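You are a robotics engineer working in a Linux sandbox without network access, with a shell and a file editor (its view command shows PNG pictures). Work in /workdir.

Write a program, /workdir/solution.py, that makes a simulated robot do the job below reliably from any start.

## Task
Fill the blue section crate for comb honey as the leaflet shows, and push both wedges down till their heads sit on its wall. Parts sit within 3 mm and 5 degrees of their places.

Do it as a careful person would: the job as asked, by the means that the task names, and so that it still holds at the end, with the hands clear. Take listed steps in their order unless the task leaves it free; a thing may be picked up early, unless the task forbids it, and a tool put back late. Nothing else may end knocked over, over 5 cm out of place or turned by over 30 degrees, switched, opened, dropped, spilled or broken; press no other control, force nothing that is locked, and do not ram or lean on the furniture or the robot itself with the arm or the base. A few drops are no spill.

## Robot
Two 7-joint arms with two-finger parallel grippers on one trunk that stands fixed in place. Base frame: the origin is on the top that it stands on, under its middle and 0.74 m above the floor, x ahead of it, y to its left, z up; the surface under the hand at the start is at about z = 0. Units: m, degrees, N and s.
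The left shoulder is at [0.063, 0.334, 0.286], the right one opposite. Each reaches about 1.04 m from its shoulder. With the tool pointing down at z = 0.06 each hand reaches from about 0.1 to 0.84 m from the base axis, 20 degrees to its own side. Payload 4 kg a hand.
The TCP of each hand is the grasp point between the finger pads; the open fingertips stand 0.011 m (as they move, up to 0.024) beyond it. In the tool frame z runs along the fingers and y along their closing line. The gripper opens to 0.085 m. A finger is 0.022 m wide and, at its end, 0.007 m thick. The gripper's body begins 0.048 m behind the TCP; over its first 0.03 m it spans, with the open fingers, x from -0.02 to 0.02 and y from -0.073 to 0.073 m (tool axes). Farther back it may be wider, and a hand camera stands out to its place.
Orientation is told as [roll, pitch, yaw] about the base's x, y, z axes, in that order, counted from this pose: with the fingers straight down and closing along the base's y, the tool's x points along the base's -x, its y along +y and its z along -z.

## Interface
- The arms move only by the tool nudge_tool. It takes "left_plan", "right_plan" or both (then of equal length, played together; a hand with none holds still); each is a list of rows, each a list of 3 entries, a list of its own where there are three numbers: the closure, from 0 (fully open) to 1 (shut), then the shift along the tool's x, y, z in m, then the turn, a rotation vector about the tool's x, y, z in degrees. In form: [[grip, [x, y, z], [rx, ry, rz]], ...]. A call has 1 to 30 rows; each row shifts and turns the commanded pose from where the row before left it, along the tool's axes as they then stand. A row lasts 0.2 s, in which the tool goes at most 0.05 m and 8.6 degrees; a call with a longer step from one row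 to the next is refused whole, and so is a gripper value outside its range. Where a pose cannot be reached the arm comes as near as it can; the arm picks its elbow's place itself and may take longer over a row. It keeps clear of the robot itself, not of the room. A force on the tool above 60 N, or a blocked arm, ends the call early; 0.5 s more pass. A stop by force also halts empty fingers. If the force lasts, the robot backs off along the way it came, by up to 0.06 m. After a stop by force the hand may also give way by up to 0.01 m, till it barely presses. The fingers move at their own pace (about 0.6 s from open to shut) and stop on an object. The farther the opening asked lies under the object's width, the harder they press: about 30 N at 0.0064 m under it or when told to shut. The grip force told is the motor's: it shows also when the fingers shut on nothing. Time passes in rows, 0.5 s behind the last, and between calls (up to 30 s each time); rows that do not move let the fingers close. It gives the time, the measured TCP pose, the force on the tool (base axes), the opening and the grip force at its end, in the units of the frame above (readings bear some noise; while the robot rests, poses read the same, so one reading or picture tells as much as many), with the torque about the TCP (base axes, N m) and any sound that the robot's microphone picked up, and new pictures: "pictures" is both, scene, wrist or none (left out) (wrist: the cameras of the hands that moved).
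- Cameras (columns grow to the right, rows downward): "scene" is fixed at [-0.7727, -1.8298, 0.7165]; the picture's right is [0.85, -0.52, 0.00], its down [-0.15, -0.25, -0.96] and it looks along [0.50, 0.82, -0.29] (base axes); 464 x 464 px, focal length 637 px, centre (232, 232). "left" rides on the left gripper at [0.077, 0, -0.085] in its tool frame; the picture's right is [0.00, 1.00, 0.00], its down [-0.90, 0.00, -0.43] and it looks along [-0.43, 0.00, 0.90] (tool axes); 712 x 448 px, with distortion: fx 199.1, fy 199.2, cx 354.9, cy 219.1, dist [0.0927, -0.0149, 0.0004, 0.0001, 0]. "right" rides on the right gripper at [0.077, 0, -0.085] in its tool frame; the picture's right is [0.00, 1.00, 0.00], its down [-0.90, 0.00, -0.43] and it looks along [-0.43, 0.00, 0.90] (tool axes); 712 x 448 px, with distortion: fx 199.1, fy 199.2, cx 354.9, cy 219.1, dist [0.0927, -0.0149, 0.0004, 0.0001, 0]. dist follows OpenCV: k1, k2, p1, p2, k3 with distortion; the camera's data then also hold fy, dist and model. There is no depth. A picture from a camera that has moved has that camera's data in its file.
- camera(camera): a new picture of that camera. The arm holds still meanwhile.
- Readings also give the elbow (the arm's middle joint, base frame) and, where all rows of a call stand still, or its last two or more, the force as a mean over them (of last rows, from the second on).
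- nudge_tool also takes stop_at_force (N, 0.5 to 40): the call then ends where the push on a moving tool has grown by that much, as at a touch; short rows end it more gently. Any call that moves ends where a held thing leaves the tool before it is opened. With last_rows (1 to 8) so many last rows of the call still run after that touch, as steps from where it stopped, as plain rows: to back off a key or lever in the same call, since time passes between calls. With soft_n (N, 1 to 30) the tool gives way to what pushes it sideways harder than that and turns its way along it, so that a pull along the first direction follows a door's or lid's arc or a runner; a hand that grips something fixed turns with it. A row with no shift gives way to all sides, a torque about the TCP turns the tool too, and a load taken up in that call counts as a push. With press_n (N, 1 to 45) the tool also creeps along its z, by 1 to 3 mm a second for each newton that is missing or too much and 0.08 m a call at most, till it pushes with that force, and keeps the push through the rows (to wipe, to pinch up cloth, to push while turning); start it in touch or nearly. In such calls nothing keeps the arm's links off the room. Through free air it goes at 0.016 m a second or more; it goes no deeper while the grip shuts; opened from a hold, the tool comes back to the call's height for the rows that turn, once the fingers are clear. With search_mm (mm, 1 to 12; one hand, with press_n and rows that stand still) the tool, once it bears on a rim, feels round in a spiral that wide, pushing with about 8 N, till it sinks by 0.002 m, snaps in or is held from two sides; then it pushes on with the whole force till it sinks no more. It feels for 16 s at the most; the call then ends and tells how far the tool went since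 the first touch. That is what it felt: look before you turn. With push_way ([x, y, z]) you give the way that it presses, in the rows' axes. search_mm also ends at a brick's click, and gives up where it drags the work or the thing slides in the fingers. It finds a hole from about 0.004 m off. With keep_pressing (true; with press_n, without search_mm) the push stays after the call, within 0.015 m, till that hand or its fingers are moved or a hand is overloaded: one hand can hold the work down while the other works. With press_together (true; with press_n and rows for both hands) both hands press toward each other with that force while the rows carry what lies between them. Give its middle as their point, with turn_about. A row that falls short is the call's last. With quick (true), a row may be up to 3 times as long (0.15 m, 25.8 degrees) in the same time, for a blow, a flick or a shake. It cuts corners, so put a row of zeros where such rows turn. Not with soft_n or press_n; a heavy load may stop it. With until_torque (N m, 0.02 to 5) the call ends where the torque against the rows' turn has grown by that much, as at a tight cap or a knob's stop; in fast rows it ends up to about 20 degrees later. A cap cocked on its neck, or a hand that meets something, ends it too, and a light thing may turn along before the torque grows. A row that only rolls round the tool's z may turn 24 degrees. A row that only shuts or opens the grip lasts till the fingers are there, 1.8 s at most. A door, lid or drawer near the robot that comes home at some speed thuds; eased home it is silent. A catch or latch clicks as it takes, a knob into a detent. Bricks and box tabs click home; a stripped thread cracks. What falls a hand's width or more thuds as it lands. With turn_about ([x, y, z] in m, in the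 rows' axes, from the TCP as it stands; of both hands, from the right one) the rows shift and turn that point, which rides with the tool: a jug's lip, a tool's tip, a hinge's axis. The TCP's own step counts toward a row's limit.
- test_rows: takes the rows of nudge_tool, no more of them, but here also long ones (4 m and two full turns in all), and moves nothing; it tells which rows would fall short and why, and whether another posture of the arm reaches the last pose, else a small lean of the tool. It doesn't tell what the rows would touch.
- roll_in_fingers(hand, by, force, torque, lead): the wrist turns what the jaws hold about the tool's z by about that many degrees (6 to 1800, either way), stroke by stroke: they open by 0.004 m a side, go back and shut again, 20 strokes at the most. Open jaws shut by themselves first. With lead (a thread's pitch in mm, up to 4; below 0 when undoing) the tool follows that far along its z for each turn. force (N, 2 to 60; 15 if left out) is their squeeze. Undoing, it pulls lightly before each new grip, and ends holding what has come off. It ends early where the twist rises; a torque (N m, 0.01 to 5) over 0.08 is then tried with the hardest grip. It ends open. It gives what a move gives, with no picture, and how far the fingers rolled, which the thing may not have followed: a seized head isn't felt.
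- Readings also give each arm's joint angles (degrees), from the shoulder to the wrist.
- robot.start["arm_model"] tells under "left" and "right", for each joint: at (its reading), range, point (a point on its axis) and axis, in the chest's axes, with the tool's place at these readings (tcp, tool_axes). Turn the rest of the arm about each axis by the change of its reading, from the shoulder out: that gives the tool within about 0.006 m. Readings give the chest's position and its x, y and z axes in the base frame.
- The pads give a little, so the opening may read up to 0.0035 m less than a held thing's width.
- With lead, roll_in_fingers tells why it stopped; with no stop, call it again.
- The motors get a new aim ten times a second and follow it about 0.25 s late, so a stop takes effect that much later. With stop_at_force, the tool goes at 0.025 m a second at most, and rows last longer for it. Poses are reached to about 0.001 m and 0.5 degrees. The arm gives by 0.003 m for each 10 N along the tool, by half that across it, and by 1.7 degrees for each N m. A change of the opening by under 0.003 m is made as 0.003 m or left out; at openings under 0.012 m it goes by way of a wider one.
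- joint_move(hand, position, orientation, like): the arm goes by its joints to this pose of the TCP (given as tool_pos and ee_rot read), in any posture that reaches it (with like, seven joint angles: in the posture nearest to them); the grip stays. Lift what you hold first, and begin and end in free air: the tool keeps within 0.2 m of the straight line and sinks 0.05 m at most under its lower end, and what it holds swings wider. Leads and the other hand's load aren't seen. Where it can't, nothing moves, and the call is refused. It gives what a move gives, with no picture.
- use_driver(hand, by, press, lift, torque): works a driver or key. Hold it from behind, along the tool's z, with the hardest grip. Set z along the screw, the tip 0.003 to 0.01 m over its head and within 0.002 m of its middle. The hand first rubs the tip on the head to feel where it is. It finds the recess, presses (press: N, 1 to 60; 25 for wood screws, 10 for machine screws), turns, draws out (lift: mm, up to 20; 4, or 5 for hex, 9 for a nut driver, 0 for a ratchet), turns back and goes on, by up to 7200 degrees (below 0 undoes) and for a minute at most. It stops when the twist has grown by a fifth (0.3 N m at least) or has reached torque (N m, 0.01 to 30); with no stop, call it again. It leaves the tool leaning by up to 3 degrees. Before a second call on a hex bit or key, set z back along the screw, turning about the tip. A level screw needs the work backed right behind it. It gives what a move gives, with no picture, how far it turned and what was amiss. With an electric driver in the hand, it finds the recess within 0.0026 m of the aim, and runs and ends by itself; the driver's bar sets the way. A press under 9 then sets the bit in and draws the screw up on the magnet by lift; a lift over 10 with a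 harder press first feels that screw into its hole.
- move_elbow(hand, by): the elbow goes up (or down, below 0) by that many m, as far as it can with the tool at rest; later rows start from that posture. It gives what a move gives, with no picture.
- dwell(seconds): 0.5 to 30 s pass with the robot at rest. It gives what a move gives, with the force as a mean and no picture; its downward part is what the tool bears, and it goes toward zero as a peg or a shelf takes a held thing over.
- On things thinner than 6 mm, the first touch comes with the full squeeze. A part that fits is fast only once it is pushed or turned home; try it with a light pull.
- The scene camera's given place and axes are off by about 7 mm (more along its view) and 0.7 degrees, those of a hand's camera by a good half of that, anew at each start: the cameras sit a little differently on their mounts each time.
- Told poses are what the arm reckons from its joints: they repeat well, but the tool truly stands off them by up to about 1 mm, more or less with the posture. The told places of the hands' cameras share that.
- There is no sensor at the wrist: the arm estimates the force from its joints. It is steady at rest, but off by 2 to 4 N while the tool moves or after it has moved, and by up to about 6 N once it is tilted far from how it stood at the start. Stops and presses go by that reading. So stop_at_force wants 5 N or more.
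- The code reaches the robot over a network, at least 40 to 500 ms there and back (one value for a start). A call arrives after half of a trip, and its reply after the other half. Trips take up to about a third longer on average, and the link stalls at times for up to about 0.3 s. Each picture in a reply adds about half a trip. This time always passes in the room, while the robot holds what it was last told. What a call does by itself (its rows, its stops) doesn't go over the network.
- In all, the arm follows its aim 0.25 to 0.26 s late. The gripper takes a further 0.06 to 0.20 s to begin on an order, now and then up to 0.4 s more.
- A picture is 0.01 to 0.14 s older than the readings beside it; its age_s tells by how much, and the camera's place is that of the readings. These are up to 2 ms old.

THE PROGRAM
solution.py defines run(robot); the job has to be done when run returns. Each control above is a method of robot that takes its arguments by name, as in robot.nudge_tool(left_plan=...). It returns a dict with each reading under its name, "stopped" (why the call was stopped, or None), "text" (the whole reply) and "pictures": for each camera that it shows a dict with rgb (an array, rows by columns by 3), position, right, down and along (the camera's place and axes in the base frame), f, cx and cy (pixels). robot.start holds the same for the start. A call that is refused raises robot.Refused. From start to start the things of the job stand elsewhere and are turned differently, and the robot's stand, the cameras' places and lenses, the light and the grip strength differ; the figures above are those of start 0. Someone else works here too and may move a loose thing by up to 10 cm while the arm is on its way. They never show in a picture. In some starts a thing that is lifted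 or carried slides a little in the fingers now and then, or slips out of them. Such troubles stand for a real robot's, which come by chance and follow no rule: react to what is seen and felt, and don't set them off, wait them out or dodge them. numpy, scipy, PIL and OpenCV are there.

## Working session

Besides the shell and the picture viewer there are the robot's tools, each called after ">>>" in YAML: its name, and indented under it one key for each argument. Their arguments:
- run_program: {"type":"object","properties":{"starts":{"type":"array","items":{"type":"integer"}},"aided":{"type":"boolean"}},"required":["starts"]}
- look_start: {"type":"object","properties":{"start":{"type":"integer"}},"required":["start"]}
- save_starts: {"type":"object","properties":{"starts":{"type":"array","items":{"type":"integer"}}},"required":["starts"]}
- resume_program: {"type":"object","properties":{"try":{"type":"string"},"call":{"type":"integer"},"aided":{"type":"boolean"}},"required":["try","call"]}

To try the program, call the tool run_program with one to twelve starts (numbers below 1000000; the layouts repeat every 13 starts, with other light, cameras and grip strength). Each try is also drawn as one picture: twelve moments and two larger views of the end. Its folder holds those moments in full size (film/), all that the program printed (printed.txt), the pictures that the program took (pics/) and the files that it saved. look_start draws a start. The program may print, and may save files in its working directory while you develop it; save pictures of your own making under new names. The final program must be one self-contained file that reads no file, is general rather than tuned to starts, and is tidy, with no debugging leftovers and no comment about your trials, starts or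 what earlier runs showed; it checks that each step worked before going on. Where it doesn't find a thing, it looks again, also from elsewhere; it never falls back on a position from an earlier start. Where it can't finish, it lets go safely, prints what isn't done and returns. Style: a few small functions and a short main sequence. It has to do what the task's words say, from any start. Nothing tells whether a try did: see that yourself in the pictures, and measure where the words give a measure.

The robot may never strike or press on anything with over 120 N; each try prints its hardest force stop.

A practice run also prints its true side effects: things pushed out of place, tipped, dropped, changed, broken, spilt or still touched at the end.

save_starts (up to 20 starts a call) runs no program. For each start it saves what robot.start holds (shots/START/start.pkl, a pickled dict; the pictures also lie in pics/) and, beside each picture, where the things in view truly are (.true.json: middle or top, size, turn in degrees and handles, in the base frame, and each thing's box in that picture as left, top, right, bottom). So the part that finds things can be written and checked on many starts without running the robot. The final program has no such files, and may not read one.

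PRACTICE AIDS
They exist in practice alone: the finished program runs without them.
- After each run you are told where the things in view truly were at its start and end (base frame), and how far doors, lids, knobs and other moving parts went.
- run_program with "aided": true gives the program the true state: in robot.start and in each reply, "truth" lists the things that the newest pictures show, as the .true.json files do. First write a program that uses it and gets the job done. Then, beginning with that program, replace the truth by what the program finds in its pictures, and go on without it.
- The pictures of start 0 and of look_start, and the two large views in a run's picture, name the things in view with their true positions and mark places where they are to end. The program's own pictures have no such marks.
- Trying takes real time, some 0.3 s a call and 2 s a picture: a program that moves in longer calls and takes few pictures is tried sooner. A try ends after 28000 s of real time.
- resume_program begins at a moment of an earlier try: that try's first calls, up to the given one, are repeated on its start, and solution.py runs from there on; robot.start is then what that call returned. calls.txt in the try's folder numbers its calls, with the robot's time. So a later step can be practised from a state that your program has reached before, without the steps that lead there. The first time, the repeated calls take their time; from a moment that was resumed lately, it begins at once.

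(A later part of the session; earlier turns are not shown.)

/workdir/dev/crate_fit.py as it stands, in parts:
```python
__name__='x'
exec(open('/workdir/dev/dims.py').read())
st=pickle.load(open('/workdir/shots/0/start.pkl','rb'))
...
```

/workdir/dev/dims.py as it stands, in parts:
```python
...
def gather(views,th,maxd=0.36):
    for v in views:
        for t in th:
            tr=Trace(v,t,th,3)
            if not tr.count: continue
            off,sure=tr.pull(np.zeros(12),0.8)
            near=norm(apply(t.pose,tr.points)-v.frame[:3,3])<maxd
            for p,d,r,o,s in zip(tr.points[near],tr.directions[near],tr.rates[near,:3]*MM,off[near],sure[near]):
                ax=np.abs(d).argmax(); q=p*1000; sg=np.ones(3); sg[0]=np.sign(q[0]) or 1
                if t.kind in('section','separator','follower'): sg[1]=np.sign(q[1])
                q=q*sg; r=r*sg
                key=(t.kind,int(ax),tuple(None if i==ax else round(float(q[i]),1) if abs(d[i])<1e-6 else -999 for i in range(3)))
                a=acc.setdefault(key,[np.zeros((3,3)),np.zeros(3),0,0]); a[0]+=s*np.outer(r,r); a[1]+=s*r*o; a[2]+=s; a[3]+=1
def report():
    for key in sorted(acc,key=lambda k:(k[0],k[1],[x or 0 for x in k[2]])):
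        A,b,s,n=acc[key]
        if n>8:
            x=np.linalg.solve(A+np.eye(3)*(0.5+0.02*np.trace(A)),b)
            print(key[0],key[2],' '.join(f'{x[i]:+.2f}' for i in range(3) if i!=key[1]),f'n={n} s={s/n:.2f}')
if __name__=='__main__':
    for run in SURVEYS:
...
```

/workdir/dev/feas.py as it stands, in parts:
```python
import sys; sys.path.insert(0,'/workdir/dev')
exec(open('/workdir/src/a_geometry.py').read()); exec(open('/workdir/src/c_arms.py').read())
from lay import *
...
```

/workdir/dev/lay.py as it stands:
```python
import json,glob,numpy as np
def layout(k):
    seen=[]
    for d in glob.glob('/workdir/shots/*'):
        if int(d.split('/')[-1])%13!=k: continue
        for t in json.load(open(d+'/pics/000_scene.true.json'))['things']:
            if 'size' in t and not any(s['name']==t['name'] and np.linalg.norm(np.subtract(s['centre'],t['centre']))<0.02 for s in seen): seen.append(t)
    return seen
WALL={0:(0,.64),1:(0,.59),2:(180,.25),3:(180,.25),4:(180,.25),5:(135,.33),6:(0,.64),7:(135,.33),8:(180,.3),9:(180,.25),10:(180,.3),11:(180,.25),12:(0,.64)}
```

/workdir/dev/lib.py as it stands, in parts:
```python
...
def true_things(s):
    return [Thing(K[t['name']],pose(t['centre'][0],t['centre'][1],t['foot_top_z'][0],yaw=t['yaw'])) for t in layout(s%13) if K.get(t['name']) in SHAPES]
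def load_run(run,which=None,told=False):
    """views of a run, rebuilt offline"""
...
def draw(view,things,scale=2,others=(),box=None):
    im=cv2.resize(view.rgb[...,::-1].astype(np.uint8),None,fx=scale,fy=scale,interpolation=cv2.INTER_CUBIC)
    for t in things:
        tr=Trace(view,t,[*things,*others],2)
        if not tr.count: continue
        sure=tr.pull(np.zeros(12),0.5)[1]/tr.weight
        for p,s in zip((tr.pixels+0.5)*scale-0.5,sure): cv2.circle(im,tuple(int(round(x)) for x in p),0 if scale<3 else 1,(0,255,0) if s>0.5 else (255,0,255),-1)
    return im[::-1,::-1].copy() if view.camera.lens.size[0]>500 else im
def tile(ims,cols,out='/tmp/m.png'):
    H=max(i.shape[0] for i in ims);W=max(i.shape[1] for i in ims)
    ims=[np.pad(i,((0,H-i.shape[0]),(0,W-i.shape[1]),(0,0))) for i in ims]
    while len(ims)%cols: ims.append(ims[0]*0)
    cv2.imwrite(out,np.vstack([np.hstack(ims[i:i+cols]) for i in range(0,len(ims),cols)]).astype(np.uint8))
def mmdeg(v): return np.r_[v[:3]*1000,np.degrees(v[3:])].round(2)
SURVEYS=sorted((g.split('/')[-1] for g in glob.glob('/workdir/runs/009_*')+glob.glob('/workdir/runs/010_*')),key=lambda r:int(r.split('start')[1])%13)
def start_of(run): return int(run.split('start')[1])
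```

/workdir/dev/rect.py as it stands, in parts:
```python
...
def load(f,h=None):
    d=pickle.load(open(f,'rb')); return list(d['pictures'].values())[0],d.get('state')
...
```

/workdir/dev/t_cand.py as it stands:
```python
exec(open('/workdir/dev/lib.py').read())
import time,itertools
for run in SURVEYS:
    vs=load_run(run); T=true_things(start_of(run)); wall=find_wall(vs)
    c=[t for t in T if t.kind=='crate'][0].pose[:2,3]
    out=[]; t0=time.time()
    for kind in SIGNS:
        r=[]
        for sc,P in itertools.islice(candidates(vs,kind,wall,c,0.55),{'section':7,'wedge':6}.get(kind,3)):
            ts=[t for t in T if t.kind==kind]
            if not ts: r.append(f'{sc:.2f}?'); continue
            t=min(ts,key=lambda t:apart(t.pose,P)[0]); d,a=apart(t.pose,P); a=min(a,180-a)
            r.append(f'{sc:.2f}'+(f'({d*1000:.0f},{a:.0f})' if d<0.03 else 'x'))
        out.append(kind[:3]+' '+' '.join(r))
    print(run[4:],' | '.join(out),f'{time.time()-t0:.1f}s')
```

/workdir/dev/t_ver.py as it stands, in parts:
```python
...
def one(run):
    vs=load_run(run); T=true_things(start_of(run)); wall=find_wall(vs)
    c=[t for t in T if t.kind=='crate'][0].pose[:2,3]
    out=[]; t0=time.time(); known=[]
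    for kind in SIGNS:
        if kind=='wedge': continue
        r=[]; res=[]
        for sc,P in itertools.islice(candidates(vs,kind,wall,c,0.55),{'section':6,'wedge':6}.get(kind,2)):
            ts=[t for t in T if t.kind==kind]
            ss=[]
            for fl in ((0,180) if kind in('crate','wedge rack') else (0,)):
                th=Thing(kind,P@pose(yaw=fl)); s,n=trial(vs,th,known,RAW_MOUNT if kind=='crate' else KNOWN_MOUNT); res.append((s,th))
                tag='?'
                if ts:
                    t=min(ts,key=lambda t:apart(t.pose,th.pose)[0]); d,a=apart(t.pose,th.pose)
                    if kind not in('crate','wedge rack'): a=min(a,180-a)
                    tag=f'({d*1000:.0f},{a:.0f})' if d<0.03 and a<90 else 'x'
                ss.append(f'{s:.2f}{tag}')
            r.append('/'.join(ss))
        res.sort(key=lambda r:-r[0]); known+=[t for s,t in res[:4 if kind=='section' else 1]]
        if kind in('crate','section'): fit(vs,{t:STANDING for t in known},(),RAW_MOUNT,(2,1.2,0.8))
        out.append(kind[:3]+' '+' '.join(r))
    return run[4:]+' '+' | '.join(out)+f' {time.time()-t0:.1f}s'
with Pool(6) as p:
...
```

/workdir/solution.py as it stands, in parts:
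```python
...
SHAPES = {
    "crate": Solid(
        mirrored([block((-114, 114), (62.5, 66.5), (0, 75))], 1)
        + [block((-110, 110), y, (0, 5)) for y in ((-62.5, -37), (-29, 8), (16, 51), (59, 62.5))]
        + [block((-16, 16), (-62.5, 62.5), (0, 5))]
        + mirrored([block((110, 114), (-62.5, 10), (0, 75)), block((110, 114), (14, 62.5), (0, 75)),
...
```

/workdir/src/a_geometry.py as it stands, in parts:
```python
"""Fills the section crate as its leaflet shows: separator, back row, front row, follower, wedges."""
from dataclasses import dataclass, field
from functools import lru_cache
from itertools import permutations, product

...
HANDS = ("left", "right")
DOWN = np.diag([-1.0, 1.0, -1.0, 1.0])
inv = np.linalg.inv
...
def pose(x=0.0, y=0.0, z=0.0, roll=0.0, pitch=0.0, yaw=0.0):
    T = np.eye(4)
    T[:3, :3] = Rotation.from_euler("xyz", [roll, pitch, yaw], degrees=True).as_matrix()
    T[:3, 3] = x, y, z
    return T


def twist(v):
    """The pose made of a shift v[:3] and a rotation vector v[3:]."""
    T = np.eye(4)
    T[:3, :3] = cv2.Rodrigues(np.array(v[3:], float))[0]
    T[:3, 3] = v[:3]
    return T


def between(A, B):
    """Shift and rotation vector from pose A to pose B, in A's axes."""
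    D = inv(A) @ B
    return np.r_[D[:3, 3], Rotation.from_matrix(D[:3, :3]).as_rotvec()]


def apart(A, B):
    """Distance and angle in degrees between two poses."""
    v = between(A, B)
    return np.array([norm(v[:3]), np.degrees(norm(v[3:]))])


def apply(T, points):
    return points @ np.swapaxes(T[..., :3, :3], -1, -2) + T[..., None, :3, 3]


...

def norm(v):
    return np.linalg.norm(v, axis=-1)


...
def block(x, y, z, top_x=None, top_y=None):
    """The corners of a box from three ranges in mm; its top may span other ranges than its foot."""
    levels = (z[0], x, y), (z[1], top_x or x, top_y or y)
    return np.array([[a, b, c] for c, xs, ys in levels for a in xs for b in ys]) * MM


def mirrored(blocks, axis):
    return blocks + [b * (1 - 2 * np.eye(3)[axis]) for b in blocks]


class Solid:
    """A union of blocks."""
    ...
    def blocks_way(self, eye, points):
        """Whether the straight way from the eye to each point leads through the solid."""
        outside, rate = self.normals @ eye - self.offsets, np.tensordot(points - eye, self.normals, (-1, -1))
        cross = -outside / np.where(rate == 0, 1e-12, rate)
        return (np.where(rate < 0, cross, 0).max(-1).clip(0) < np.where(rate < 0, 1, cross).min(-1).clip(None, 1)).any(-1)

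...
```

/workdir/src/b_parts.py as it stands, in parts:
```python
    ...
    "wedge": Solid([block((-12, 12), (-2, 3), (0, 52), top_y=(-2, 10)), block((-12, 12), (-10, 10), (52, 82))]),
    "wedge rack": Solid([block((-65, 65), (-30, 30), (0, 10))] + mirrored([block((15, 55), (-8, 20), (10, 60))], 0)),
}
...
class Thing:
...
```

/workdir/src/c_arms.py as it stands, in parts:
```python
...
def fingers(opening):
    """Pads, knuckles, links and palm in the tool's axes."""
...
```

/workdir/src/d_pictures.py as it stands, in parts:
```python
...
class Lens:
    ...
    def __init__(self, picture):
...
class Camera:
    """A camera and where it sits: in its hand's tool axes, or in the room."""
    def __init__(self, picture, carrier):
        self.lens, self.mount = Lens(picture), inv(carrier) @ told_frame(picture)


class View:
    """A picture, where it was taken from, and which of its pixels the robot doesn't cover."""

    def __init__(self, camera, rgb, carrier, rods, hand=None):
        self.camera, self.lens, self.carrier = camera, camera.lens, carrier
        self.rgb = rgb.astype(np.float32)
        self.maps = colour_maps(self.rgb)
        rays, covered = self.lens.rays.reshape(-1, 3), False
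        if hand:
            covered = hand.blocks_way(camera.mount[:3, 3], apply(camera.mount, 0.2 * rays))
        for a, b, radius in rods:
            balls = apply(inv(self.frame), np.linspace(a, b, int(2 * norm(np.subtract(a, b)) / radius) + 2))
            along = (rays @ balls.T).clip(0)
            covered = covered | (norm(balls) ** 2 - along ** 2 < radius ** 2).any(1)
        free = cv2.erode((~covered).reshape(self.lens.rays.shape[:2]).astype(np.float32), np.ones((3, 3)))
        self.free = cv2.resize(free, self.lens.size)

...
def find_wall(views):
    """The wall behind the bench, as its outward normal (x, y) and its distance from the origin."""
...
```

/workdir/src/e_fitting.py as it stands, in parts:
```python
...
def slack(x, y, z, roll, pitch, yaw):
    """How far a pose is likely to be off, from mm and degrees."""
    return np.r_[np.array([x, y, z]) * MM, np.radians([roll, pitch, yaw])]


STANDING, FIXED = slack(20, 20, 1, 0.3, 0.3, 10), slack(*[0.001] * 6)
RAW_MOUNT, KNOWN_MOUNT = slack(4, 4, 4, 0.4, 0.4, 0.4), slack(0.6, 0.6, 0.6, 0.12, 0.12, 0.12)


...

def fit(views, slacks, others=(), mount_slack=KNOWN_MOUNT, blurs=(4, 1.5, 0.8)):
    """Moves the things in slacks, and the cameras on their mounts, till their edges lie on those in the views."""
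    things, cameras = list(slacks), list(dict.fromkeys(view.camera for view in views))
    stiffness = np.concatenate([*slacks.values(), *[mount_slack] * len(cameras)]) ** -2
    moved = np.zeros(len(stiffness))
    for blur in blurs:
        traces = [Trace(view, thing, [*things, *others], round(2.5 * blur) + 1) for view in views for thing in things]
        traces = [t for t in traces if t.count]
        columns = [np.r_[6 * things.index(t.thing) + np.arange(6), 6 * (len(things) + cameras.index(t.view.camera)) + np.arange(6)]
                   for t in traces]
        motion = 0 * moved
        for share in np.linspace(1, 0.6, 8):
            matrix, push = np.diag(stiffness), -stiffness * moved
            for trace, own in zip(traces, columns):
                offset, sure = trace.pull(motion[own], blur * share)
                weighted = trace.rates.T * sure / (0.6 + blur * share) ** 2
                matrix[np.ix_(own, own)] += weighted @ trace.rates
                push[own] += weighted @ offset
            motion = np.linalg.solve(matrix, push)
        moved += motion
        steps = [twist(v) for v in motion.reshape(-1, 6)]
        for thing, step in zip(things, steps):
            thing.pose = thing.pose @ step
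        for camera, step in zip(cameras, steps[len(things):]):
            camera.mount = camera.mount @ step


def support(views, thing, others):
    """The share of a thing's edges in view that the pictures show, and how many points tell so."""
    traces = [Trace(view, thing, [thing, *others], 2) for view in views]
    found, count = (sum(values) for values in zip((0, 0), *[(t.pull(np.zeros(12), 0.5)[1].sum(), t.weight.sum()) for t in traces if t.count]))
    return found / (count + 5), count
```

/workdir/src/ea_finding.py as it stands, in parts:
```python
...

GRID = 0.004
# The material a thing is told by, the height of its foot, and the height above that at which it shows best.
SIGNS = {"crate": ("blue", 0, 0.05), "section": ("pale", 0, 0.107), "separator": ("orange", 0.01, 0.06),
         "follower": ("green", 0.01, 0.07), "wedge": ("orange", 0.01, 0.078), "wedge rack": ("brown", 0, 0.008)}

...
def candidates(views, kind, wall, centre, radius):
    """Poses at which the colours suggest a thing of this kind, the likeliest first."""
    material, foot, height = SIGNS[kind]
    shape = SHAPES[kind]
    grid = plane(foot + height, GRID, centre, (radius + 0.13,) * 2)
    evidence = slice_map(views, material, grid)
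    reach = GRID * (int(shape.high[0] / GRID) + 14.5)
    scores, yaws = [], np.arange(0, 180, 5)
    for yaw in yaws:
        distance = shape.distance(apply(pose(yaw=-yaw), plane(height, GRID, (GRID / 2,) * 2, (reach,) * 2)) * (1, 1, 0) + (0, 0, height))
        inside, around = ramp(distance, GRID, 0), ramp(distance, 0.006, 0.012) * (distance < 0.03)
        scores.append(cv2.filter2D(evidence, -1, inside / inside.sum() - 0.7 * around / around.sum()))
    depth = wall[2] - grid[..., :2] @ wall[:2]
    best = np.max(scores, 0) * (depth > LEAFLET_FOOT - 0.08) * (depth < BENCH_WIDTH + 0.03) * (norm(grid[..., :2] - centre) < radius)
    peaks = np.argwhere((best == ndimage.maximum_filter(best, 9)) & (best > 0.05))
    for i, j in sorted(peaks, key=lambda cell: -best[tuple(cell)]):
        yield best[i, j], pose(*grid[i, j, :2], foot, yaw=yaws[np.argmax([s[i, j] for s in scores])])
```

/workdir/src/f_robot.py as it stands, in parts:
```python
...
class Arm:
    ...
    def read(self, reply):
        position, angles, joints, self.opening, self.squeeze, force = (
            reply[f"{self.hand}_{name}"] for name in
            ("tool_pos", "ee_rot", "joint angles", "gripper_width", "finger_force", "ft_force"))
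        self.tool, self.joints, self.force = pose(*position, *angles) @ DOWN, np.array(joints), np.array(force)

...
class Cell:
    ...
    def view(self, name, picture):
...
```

```bash
cd /workdir; cat > /tmp/a.py <<'E'
__name__='x'
exec(open('/workdir/dev/dims.py').read())
SHAPES['wedge rack']=Solid([block((-65, 65), (-30, 30), (0, 10))] + mirrored([block((15, 55), (-10, 18), (10, 60))], 0))
for run in SURVEYS:
    views=load_run(run,told=True)[1:]; th=true_things(start_of(run))
    fit(views,{t:STANDING for t in th},mount_slack=RAW_MOUNT,blurs=(4,2,1.2,0.8)); gather(views,[t for t in th if 'wedge' in t.kind],0.45)
report()
E
python /tmp/a.py
```

```text
wedge (None, -10.0, 52.0) +0.17 +0.65 n=187 s=0.86
wedge (None, -10.0, 82.0) -0.08 -0.09 n=512 s=0.85
wedge (None, 3.0, 0.0) +0.60 -0.31 n=15 s=0.70
wedge (None, 10.0, 82.0) -0.03 -0.09 n=552 s=0.86
wedge (12.0, None, 52.0) -0.05 +0.05 n=188 s=0.83
wedge (12.0, None, 82.0) -0.09 -0.04 n=848 s=0.84
wedge (12.0, -999, None) -0.73 +0.42 n=70 s=0.36
wedge (12.0, -10.0, None) -0.47 +0.15 n=797 s=0.56
wedge (12.0, -2.0, None) -0.31 -0.32 n=51 s=0.34
wedge (12.0, 10.0, None) -0.14 -0.19 n=996 s=0.60
wedge rack (None, -30.0, 0.0) +0.86 -0.04 n=212 s=0.80
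wedge rack (None, -30.0, 10.0) +0.41 -0.06 n=608 s=0.81
wedge rack (None, -10.0, 10.0) -0.54 +0.49 n=191 s=0.52
wedge rack (None, -10.0, 60.0) -0.23 -1.08 n=433 s=0.37
wedge rack (None, 18.0, 10.0) -0.53 +1.09 n=283 s=0.63
wedge rack (None, 18.0, 60.0) -0.65 +0.01 n=549 s=0.75
wedge rack (None, 30.0, 0.0) -0.16 -0.32 n=373 s=0.86
wedge rack (None, 30.0, 10.0) +0.31 -0.87 n=784 s=0.81
wedge rack (15.0, None, 10.0) +0.15 +0.01 n=182 s=0.86
wedge rack (15.0, None, 60.0) -0.14 +0.02 n=407 s=0.79
wedge rack (55.0, None, 10.0) -0.04 +0.06 n=131 s=0.83
wedge rack (55.0, None, 60.0) +0.19 +0.12 n=359 s=0.79
wedge rack (65.0, None, 0.0) -0.68 -0.23 n=228 s=0.80
wedge rack (65.0, None, 10.0) -0.08 -0.33 n=649 s=0.84
wedge rack (15.0, -10.0, None) -0.27 -0.58 n=538 s=0.35
wedge rack (15.0, 18.0, None) +0.12 -0.85 n=618 s=0.41
wedge rack (55.0, -10.0, None) +0.13 -0.79 n=424 s=0.30
wedge rack (55.0, 18.0, None) -0.25 -0.80 n=571 s=0.47
wedge rack (65.0, -30.0, None) -0.59 +0.51 n=60 s=0.28
wedge rack (65.0, 30.0, None) -0.56 -0.59 n=103 s=0.35
```

```bash
cd /workdir; cat > /tmp/a.py <<'E'
exec(open('/workdir/dev/lib.py').read())
D=[]
for run in SURVEYS:
    views=load_run(run,told=True)[1:]; th=true_things(start_of(run))
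    fit(views,{t:STANDING for t in th},mount_slack=RAW_MOUNT,blurs=(4,2,1.2,0.8)); D.append((views,th))
def sc(y0,y1):
    SHAPES['wedge rack']=Solid([block((-65, 65), (-30, 30), (0, 10))] + mirrored([block((15, 55), (y0, y1), (10, 60))], 0))
    return np.mean([support(v,t,[o for o in th if o is not t])[0] for v,th in D for t in th if t.kind=='wedge rack'])
print([(y,round(sc(y,17),3)) for y in range(-19,-8,1)])
print([(y,round(sc(-14,y),3)) for y in range(13,21,1)])
E
python /tmp/a.py
```

```text
[(-19, np.float64(0.616)), (-18, np.float64(0.618)), (-17, np.float64(0.64)), (-16, np.float64(0.677)), (-15, np.float64(0.686)), (-14, np.float64(0.667)), (-13, np.float64(0.637)), (-12, np.float64(0.625)), (-11, np.float64(0.626)), (-10, np.float64(0.629)), (-9, np.float64(0.639))]
[(13, np.float64(0.688)), (14, np.float64(0.712)), (15, np.float64(0.725)), (16, np.float64(0.708)), (17, np.float64(0.667)), (18, np.float64(0.649)), (19, np.float64(0.652)), (20, np.float64(0.656))]
```

```bash
cd /workdir
python - <<'E'
s=open('src/b_parts.py').read()
s=s.replace("block((15, 55), (-8, 20), (10, 60))","block((15, 55), (-15, 15), (10, 60))")
open('src/b_parts.py','w').write(s)

s=open('src/a_geometry.py').read()
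s=s.replace('''def norm(v):''','''def aligned(T, direction, pivot):
    """T, turned about a point till its axis that is nearest to the direction lies along it."""
    axes = np.c_[T[:3, :3], -T[:3, :3]]
    return pose(*pivot) @ twist(np.r_[0, 0, 0, np.cross(axes[:, (direction @ axes).argmax()], direction)]) @ pose(*-pivot) @ T


def norm(v):''')
s=s.replace("import dataclass, field","import dataclass").replace("import permutations, product","import islice, permutations, product")
s=s.replace('''DOWN = np.diag''','''UP = np.array([0.0, 0.0, 1.0])
DOWN = np.diag''')
open('src/a_geometry.py','w').write(s)

s=open('src/e_fitting.py').read()
s=s.replace('''STANDING, FIXED = slack(20, 20, 1, 0.3, 0.3, 10), slack(*[0.001] * 6)
RAW_MOUNT, KNOWN_MOUNT = slack(4, 4, 4, 0.4, 0.4, 0.4), slack(0.6, 0.6, 0.6, 0.12, 0.12, 0.12)
''','''STANDING, LEANING = slack(20, 20, 1, 0.3, 0.3, 10), slack(3, 3, 3, 3, 3, 3)
RAW_MOUNT, KNOWN_MOUNT = slack(4, 4, 4, 0.4, 0.4, 0.4), slack(0.6, 0.6, 0.6, 0.12, 0.12, 0.12)
BLURS = (5, 2.5, 1.3, 0.8)
''').replace("blurs=(4, 1.5, 0.8)","blurs=BLURS")
s+='''

def examine(views, slacks, others, mount_slack=KNOWN_MOUNT, blurs=BLURS):
    """Fits the things and tells each one's support. The cameras' mounts stay as they were."""
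    mounts = {view.camera: view.camera.mount for view in views}
    fit(views, slacks, others, mount_slack, blurs)
    shares = [support(views, thing, [t for t in (*slacks, *others) if t is not thing])[0] for thing in slacks]
    for camera, mount in mounts.items():
        camera.mount = mount
    return shares
'''
open('src/e_fitting.py','w').write(s)

s=open('src/ea_finding.py').read()
s=s.replace('''        yield best[i, j], pose(*grid[i, j, :2], foot, yaw=yaws[np.argmax([s[i, j] for s in scores])])
''','''        yield pose(*grid[i, j, :2], foot, yaw=yaws[np.argmax([s[i, j] for s in scores])])


def find(views, kind, count, others, wall, centre, radius, mount_slack=KNOWN_MOUNT):
    """Up to so many more things of this kind round a centre, whose edges the views show."""
    tried = []
    for guess in islice(candidates(views, kind, wall, centre, radius), count + 3 + sum(t.kind == kind for t in others)):
        for flip in (0, 180) if kind == "crate" else (0,):
            thing = Thing(kind, guess @ pose(yaw=flip))
            if not any(t.kind == kind and apart(t.pose, guess)[0] < 0.03 for t in others):
                tried.append((*examine(views, {thing: STANDING}, others, mount_slack), thing))
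    found = []
    for share, thing in sorted(tried, key=lambda entry: -entry[0]):
        if share > SEEN and not any(t.kind == kind and apart(t.pose, thing.pose)[0] < 0.03 for t in [*others, *found]):
            found.append(thing)
    return found[:count]


def wedges_in(rack, views, others):
    """The wedges that stand in the rack. Their heads sit off its middle, away from the side that overhangs."""
    wedges = [Thing("wedge", rack.pose @ pose(x, 0, 0.01)) for x in (-0.035, 0.035)]
    shares = examine(views, {rack: STANDING, **dict.fromkeys(wedges, STANDING)}, others)
    wedges = [wedge for wedge, share in zip(wedges, shares[1:]) if share > SEEN]
    if sum(between(rack.pose, wedge.pose)[1] for wedge in wedges) < 0:
        for wedge in wedges:
            wedge.pose = wedge.pose @ pose(yaw=180)
    return wedges
''').replace("GRID = 0.004\n","GRID, SEEN = 0.004, 0.5\n")
open('src/ea_finding.py','w').write(s)
E
cat > dev/t_find.py <<'E'
exec(open('/workdir/dev/lib.py').read())
import time
from multiprocessing import Pool
cv2.setNumThreads(1)
def one(run):
    vs=load_run(run); T=true_things(start_of(run)); wall=find_wall(vs); t0=time.time()
    known=[]; c=np.array([0.3,0]); r=0.9
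    for kind,n in (('crate',1),('section',4),('follower',1),('separator',1),('wedge rack',1)):
        known+=find(vs,kind,n,known,wall,c,r,RAW_MOUNT if kind=='crate' else KNOWN_MOUNT)
        c,r=known[0].pose[:2,3],0.55
        fit(vs,dict.fromkeys(known,STANDING),(),RAW_MOUNT,BLURS[1:])
    known+=wedges_in(known[-1],vs,known[:-1])
    out=[]
    for th in known:
        ts=[t for t in T if t.kind==th.kind]
        if not ts: continue
        t=min(ts,key=lambda t:apart(t.pose,th.pose)[0]); d,a=apart(t.pose,th.pose)
        if th.kind not in('crate','wedge'): a=min(a,180-a)
        out.append(f'{th.kind[:3]} {d*1000:.1f},{a:.1f}')
    return run[4:]+' '+' '.join(out)+str([round(between(known[-3].pose,w.pose)[1]*1000,1) for w in known[-2:]]).replace('np.float64','')+f' {time.time()-t0:.1f}s'
with Pool(2) as p:
    for l in p.map(one,SURVEYS): print(l)
E
OMP_NUM_THREADS=1 python dev/t_find.py
```

```text
start0 cra 1.7,0.4 sec 1.6,0.2 sec 1.8,0.2 sec 1.7,0.4 sec 1.1,0.4 fol 1.4,0.3 sep 1.6,0.2 wed 1.8,0.7 wed 1.9,2.4 wed 1.8,3.0[(-2.3), (-2.0)] 9.9s
start1 cra 2.2,0.1 sec 1.3,0.2 sec 1.9,0.2 sec 1.8,0.5 sec 1.9,0.5 fol 1.8,0.3 sep 1.5,0.3 wed 0.9,0.5 wed 1.0,0.7[(-2.1), (-2.2)] 9.3s
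start2 cra 0.9,0.4 sec 0.7,0.4 sec 0.5,0.5 sec 0.5,0.5 sec 0.5,0.6 fol 0.3,0.3 sep 0.4,0.3 wed 0.5,0.2 wed 0.4,0.2 wed 0.8,1.3[(2.2), (2.0)] 10.5s
start3 cra 1.4,0.5 sec 2.0,0.3 sec 1.9,0.1 sec 2.3,0.4 sec 2.2,0.1 fol 1.9,0.1 sep 2.3,0.1 wed 1.8,0.2 wed 2.0,0.1 wed 2.1,0.5[(2.2), (2.1)] 9.0s
start4 cra 5.5,0.2 sec 4.9,0.3 sec 5.0,0.5 sec 4.9,0.2 sec 4.6,0.6 fol 5.3,0.3 sep 5.3,0.2 wed 5.6,0.3 wed 5.5,0.2 wed 5.5,0.4[(2.1), (2.1)] 9.0s
start5 cra 0.5,0.1 sec 0.9,0.3 sec 1.0,0.3 sec 0.9,0.4 sec 0.8,0.2 fol 0.5,0.3 sep 0.5,0.3 wed 0.9,0.4 wed 1.0,1.1 wed 0.5,1.0[(2.0), (2.1)] 10.8s
start6 cra 1.9,0.4 sec 2.8,0.3 sec 2.8,0.4 sec 2.6,0.0 sec 2.4,0.3 fol 2.0,0.4 sep 1.9,0.4 wed 2.1,0.4 wed 2.7,0.9 wed 3.0,0.7[(-2.1), (-2.1)] 9.5s
start20 cra 0.8,0.3 sec 1.5,0.4 sec 0.5,0.1 sec 1.2,0.7 sec 0.5,0.2 fol 0.5,0.2 sep 0.5,0.1 wed 0.3,0.2 wed 0.5,0.5 wed 0.6,0.7[(2.1), (2.1)] 10.0s
start8 cra 0.6,0.4 sec 0.9,0.2 sec 0.5,0.3 sec 0.5,0.1 sec 0.6,0.2 fol 0.7,0.5 sep 0.7,0.5 wed 0.6,0.4 wed 0.6,0.2 wed 0.7,0.5[(2.1), (2.1)] 9.8s
start9 cra 1.2,0.2 sec 0.9,0.2 sec 0.8,0.1 sec 0.5,0.4 sec 1.1,0.1 fol 1.4,0.2 sep 1.4,0.3 wed 1.4,0.5 wed 1.1,0.3 wed 1.0,0.3[(2.3), (2.3)] 9.0s
start10 cra 0.1,0.4 sec 1.3,0.5 sec 0.9,0.4 sec 1.0,0.4 sec 1.1,0.7 fol 0.4,0.4 sep 0.5,0.5 wed 0.5,0.1 wed 0.6,0.2 wed 0.4,0.4[(2.1), (2.1)] 9.4s
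start11 cra 0.9,0.2 sec 1.4,0.2 sec 1.2,0.5 sec 1.3,0.2 sec 0.7,0.6 fol 1.2,0.2 sep 1.1,0.2 wed 0.7,0.2 wed 0.7,0.3 wed 0.7,1.4[(2.1), (2.1)] 9.8s
start12 cra 1.9,0.4 sec 1.8,0.4 sec 2.0,0.1 sec 2.3,0.1 sec 1.9,0.5 fol 2.0,0.2 sep 2.7,0.2 wed 1.9,0.4 wed 1.9,0.6 wed 1.3,0.6[(-2.2), (-2.1)] 9.9s
```

```bash
cd /workdir; cat > /tmp/a.py <<'E'
exec(open('/workdir/dev/lib.py').read())
FIXED=slack(*[0.001]*6)
ims=[]
for run in ('010_start4','009_start2','010_start6'):
    vs=load_run(run); th=true_things(start_of(run))
    m0={v.name:v.camera.mount for v in vs}
    fit(vs,{t:slack(0.5,0.5,0.2,.05,.05,.4) for t in th},(),RAW_MOUNT)
    for n in m0: print(run,n,mmdeg(between(m0[n],[v for v in vs if v.name==n][0].camera.mount)),sum(v.name==n for v in vs))
    v=vs[-2]; w=v.d['arms'][v.name]['opening']; print(w)
    SHAPES['f']=Solid(list(fingers(round(w,3)).corners[[0,1,5,6]]))
    v.free[:]=1
    im=draw(v,[Thing('f',v.carrier)],5)
    im=(255*(im/255)**0.5).astype(np.uint8)
    ims+=[im[400:1100,1000:1550],im[400:1100,2050:2600]]
tile(ims,3)
E
python /tmp/a.py
```

```text
010_start4 scene [-1.23  1.01 -2.99 -0.03  0.44 -0.05] 1
010_start4 right [ 1.49 -3.02 -3.73 -0.16 -0.1   0.1 ] 7
010_start4 left [ 2.31  1.8   2.23 -0.16 -0.03  0.01] 4
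0.0852
009_start2 scene [-2.85  6.15 -2.82 -0.23 -0.57 -0.5 ] 1
009_start2 right [ 0.3   0.36  0.46 -0.16 -0.01  0.21] 4
009_start2 left [ 2.72 -5.85 -3.06 -0.26  0.11  0.31] 7
0.0853
010_start6 scene [-3.61 -5.26 -2.07  0.2   0.08  0.97] 1
010_start6 right [ 1.13 -3.1   1.78  0.39  0.36 -0.31] 6
010_start6 left [ 1.53  5.54 -7.5   0.4  -0.23  0.5 ] 5
0.0853
```

View /tmp/m.png

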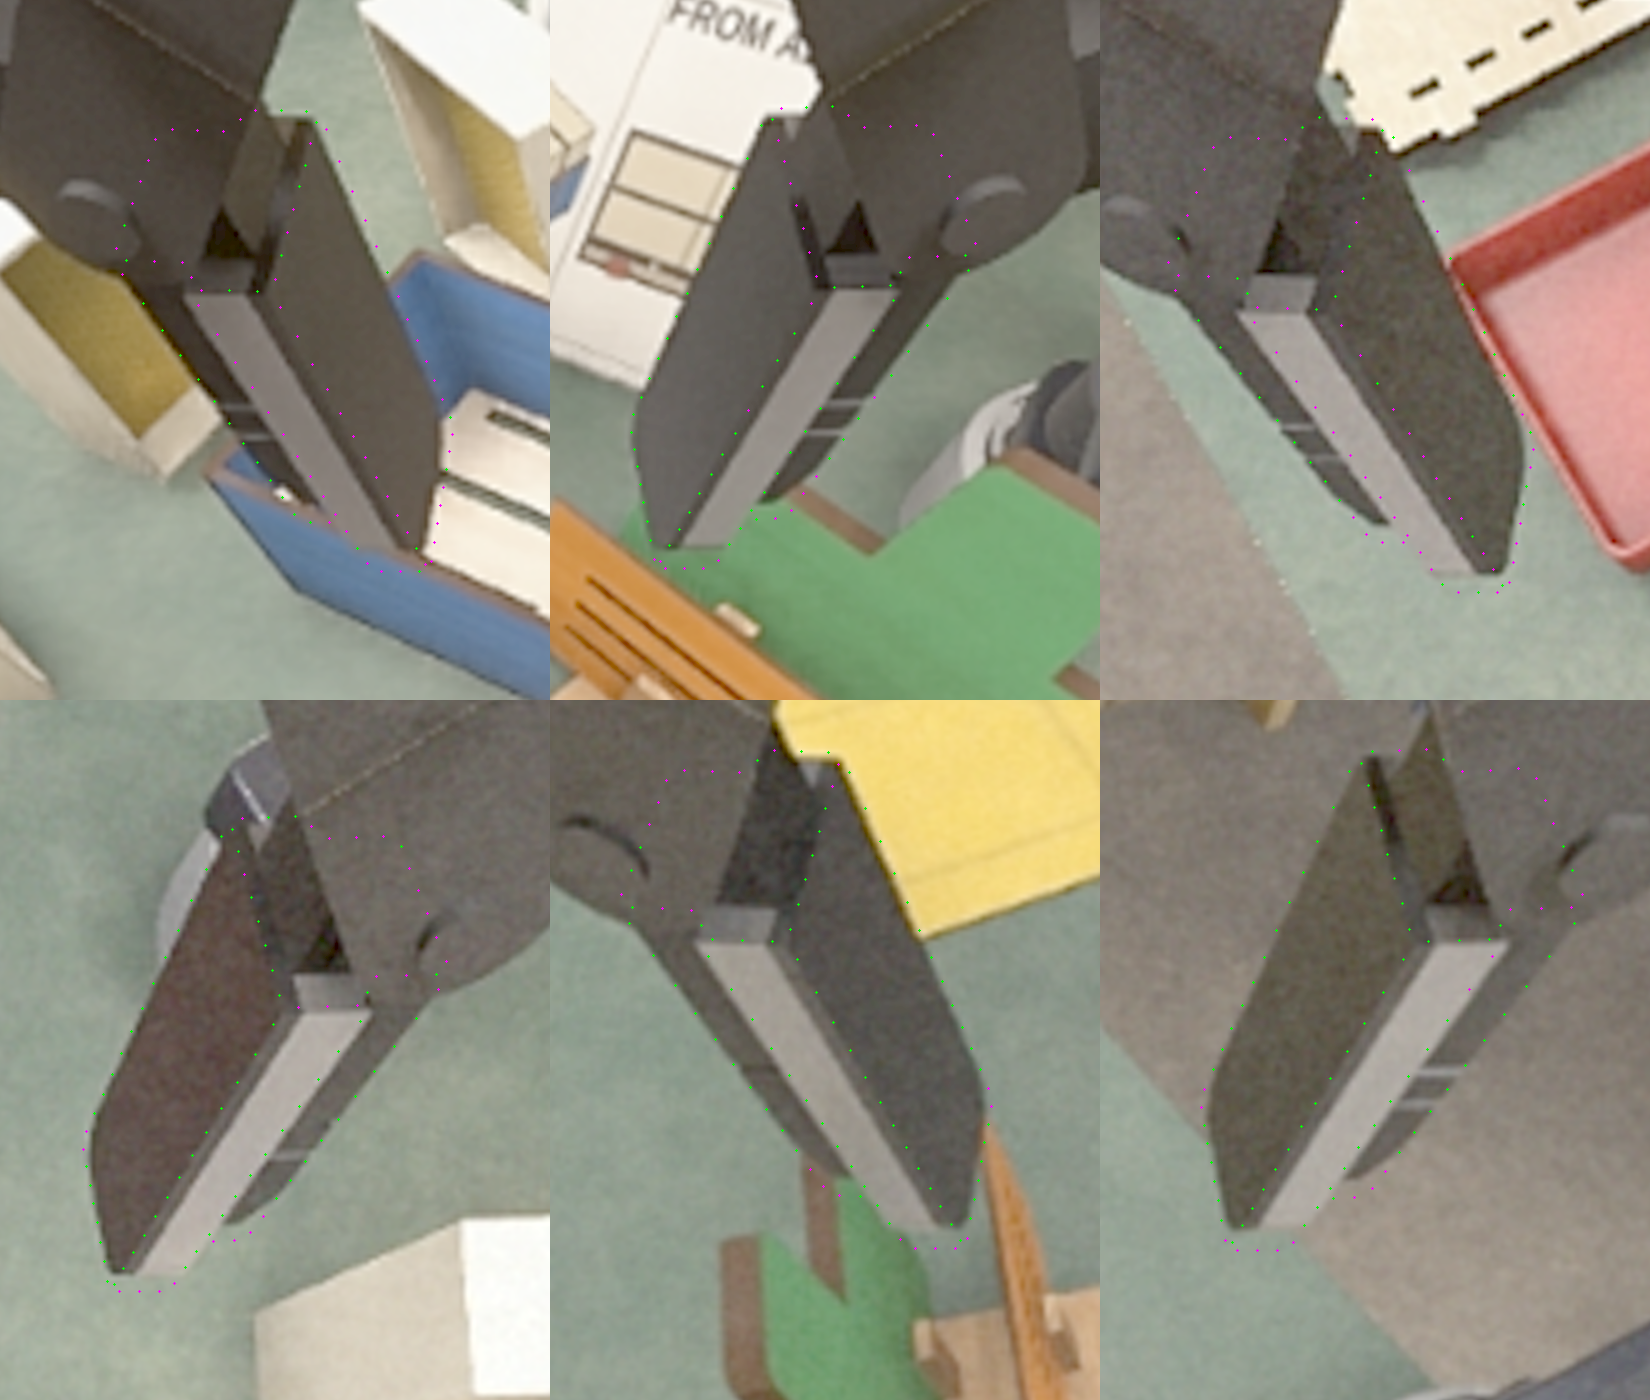

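```bash
cd /workdir; cat > dev/t_pads.py <<'E'
exec(open('/workdir/dev/lib.py').read())
import os
FIXED=slack(*[0.001]*6)
if not os.path.exists('/tmp/pads.pkl'):
    D=[]
    for run in SURVEYS:
        vs=load_run(run); th=true_things(start_of(run))
        m0={v.name:v.camera.mount for v in vs}
        fit(vs,{t:slack(0.4,0.4,0.1,.03,.03,.3) for t in th},(),RAW_MOUNT)
        for n in HANDS:
            w=[v for v in vs if v.name==n]
            D.append((run,n,w[0].d['picture'],np.mean([v.rgb for v in w],0),m0[n],w[0].camera.mount,len(w)))
    pickle.dump(D,open('/tmp/pads.pkl','wb'))
D=pickle.load(open('/tmp/pads.pkl','rb'))
V=[]
for run,n,pic,rgb,m0,m1,k in D:
    c=Camera(pic,np.eye(4)); c.mount=m1; V.append(View(c,rgb,np.eye(4),[]))
if __name__=='__main__':
    __name__='x'; exec(open('/workdir/dev/dims.py').read().split('\n',1)[1].replace("in('section'","in('pads','section'").replace("sg[0]=np.sign(q[0]) or 1","sg[0]=1"))
    SHAPES['pads']=Solid(mirrored([block((-11,11),(42.5,49),(-26.5,10))],1))
    for v,d in zip(V,D):
        if d[-1]>=5: gather([v],[Thing('pads',np.eye(4))])
    report()
    tile([(255*(draw(v,[Thing('pads',np.eye(4))],5)[300:1150,1000:1600]/255)**0.5) for v in V[3:6]],3)
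E
python dev/t_pads.py
```

```text
/workdir/src/d_pictures.py:75: DeprecationWarning: Bitwise inversion '~' on bool is deprecated and will be removed in Python 3.16. This returns the bitwise inversion of the underlying int object and is usually not what you expect from negating a bool. Use the 'not' operator for boolean negation or ~int(x) if you really want the bitwise inversion of the underlying int.
  free = cv2.erode((~covered).reshape(self.lens.rays.shape[:2]).astype(np.float32), np.ones((3, 3)))
Traceback (most recent call last):
  File "/workdir/dev/t_pads.py", line 17, in <module>
    c=Camera(pic,np.eye(4)); c.mount=m1; V.append(View(c,rgb,np.eye(4),[]))
                                                  ~~~~^^^^^^^^^^^^^^^^^^^^
  File "/workdir/src/d_pictures.py", line 75, in __init__
    free = cv2.erode((~covered).reshape(self.lens.rays.shape[:2]).astype(np.float32), np.ones((3, 3)))
                     ^^^^^^^^^^^^^^^^^^
AttributeError: 'int' object has no attribute 'reshape'
```

View /tmp/m.png

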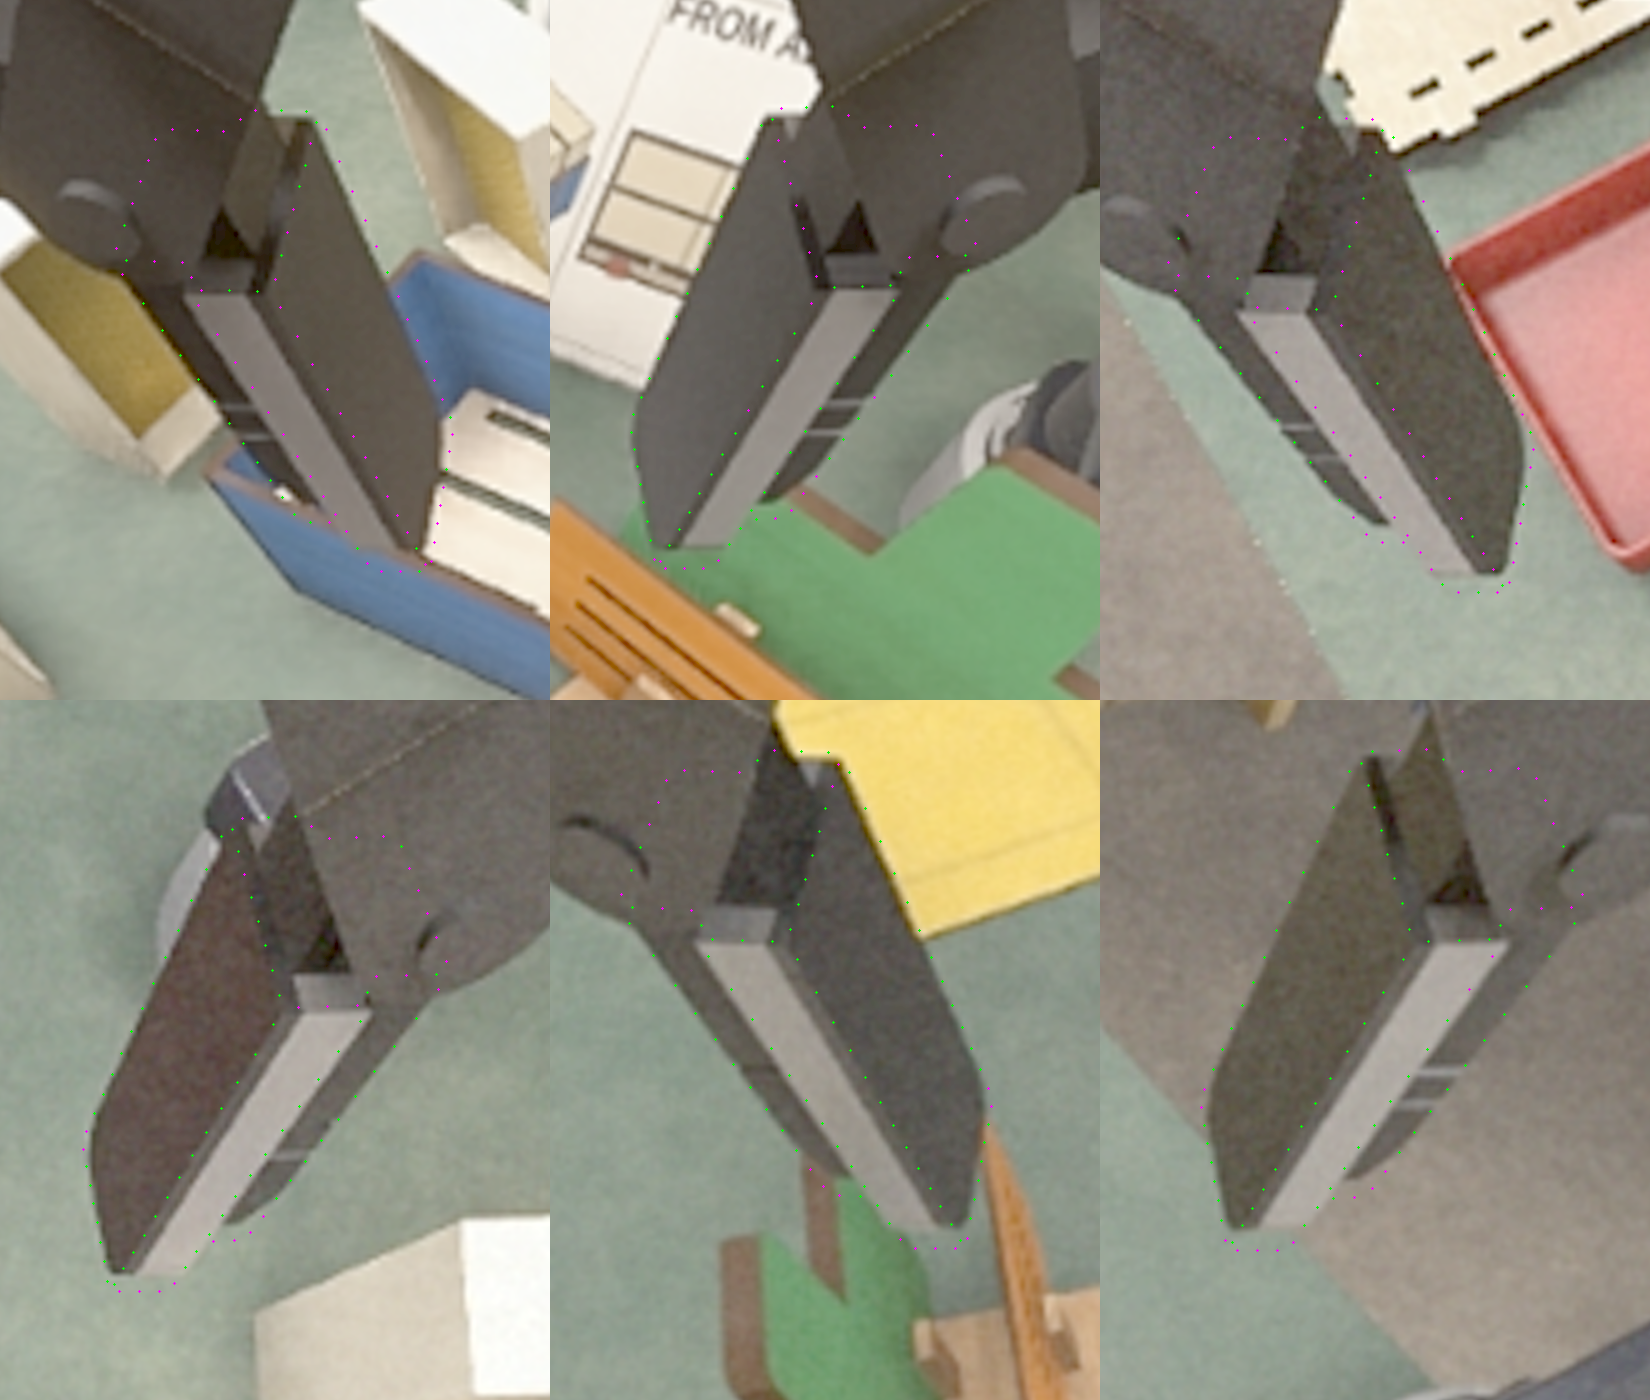

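```bash
cd /workdir; python - <<'E'
s=open('src/d_pictures.py').read()
s=s.replace('''        rays, covered = self.lens.rays.reshape(-1, 3), False
        if hand:
            covered = hand.blocks_way(camera.mount[:3, 3], apply(camera.mount, 0.2 * rays))
''','''        rays = self.lens.rays.reshape(-1, 3)
        covered = hand.blocks_way(camera.mount[:3, 3], apply(camera.mount, 0.2 * rays)) if hand else np.zeros(len(rays), bool)
''').replace("def __init__(self, camera, rgb, carrier, rods, hand=None)","def __init__(self, camera, rgb, carrier, rods=(), hand=None)")
open('src/d_pictures.py','w').write(s)
E
python dev/t_pads.py
```

```text
pads (None, 42.5, -26.5) +0.14 +0.12 n=224 s=0.72
pads (None, 42.5, 10.0) -0.02 +0.17 n=224 s=0.81
pads (None, 49.0, -26.5) -0.15 -0.06 n=224 s=0.50
pads (-11.0, None, -26.5) -0.07 +0.06 n=84 s=0.55
pads (11.0, None, -26.5) -0.15 +0.17 n=84 s=0.73
pads (11.0, None, 10.0) -0.14 -0.04 n=84 s=0.26
pads (-11.0, 42.5, None) -0.02 +0.15 n=364 s=0.83
pads (11.0, 42.5, None) +0.13 +0.03 n=364 s=0.48
pads (11.0, 49.0, None) +0.02 +0.10 n=364 s=0.77
```

```bash
cd /workdir; cat > /tmp/a.py <<'E'
__name__='x'
exec(open('/workdir/dev/t_pads.py').read())
SHAPES['pads']=Solid(mirrored([block((-11,11),(42.6,49),(-26.4,10))],1))
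for v,(run,n,pic,rgb,m0,m1,k) in zip(V,D):
    out=[]
    for img in (rgb,pic['rgb']):
        v.rgb=img.astype(np.float32)
        v.camera.mount=m0; p=Thing('pads',np.eye(4))
        fit([v],{p:FIXED},(),RAW_MOUNT,(14,8,4,2,1,0.8))
        # where the TCP appears, against the truth-anchored mount
        out.append(f"{(v.camera.mount@inv(m1))[:3,3]*1000} {mmdeg(between(m1,v.camera.mount))[3:]} {support([v],p,[])[0]:.2f}")
    print(run[4:],n[0],k,out[0],'|',out[1][:24],out[1][-4:])
E
python /tmp/a.py | sed 's/\([0-9]\.[0-9][0-9]\)[0-9]/\1/g'
```

```text
start0 l 4 [-1.64  0.77  0.53] [ 0.07 -0.16 -0.03] 0.60 | [-10.15   0.96   0.49 0.45
start0 r 7 [0.31 0.38 0.24] [ 0.12  0.12 -0.2 ] 0.60 | [0.32 0.45 0.36 ] [ 0. 0.68
start1 l 7 [-0.04  0.12  0.50] [-0.09 -0.11  0.21] 0.64 | [-0.00  0.16  0.45] [ 0.71
start1 r 4 [ 0.02  0.46 -0.19] [-0.01 -0.17  0.08] 0.64 | [ 0.02  0.45  -0.14] [ 0.67
start2 l 7 [-0.11   0.11  0.18] [ 0.15 -0.04 -0.08] 0.64 | [-0.03  0.13  0.10] [ 0.63
start2 r 4 [-0.68  -0.22 -0.20] [-0.03  0.02 -0.02] 0.74 | [-0.72 -0.24 -0.21] [ 0.76
start3 l 4 [-0.96 -0.82 -0.22] [ 0.24 -0.15  0.09] 0.67 | [-1.06 -0.86 -0.23 ] [ 0.69
start3 r 7 [0.39 0.22  0.18] [-0.41 -0.06  0.1 ] 0.63 | [0.40 0.20 0.12] [-0. 0.67
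start4 l 4 [ 0.42 -0.83  0.16] [-0.16  0.09 -0.1 ] 0.65 | [ 0.45 -0.84  0.18 ] [ 0.66
start4 r 7 [-0.20 -0.49 -0.31] [ 0.03  0.06 -0.08] 0.67 | [-0.11 -0.53 -0.42 ] [ 0.69
start5 l 7 [-0.57  0.03 -0.26] [ 0.08 -0.16  0.03] 0.63 | [-0.48 -0.01 -0.26] [ 0.67
start5 r 4 [-0.84  0.24  0.14] [ 0.15  0.41 -0.12] 0.64 | [-0.87  0.27  0.18 ] [ 0.65
start6 l 5 [-0.10  0.01  0.13] [-0.42  0.26 -0.24] 0.64 | [-0.11  0.03  0.18] [ 0.71
start6 r 6 [-0.45  0.14 -0.05] [-0.18 -0.22  0.14] 0.67 | [-0.48  0.13  -0.04] [ 0.72
start20 l 7 [-0.36  0.29  0.15] [ 0.2   0.05 -0.05] 0.56 | [-0.28   0.25  0.15] [ 0.63
start20 r 4 [-0.19  0.53 -0.01] [-0.02 -0.09  0.03] 0.65 | [-0.20  0.58 -0.01] [ 0.64
start8 l 8 [-0.05  0.2    0.25 ] [-0.    0.08 -0.17] 0.65 | [0.01 0.15  0.22] [-0. 0.65
start8 r 3 [-0.5    0.47   0.92] [ 0.16 -0.1   0.07] 0.71 | [-0.55  0.48  0.88] [ 0.72
start9 l 4 [-0.95  0.52  -0.51 ] [ 0.22 -0.04 -0.01] 0.66 | [-0.96  0.11  0.37] [ 0.63
start9 r 7 [-0.05  0.14 -0.11] [-0.16 -0.22  0.12] 0.69 | [-0.00  0.11 -0.15] [ 0.70
start10 l 8 [ 0.37 -0.23  0.13] [-0.19  0.21 -0.15] 0.65 | [ 0.37 -0.25  0.20] [ 0.59
start10 r 3 [-0.34 -0.77  0.95] [0.11 0.13 0.08] 0.62 | [-0.34 -0.79  0.93] [ 0.64
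start11 l 7 [-0.06  0.31 -0.25] [-0.1   0.06 -0.03] 0.54 | [ 0.13  0.31  -0.27] [ 0.60
start11 r 4 [-0.43 -0.09 -0.86] [-0.15 -0.17  0.03] 0.67 | [-0.41 -0.09 -0.91] [ 0.65
start12 l 3 [-0.90  0.19 -1.91] [ 0.07 -0.07 -0.09] 0.52 | [-6.21 -2.16  1.62] [ 0.52
start12 r 8 [ 0.06  0.20 -0.54] [0.14 0.06 0.04] 0.64 | [ 0.07  0.16 -0.56] [ 0.67
```

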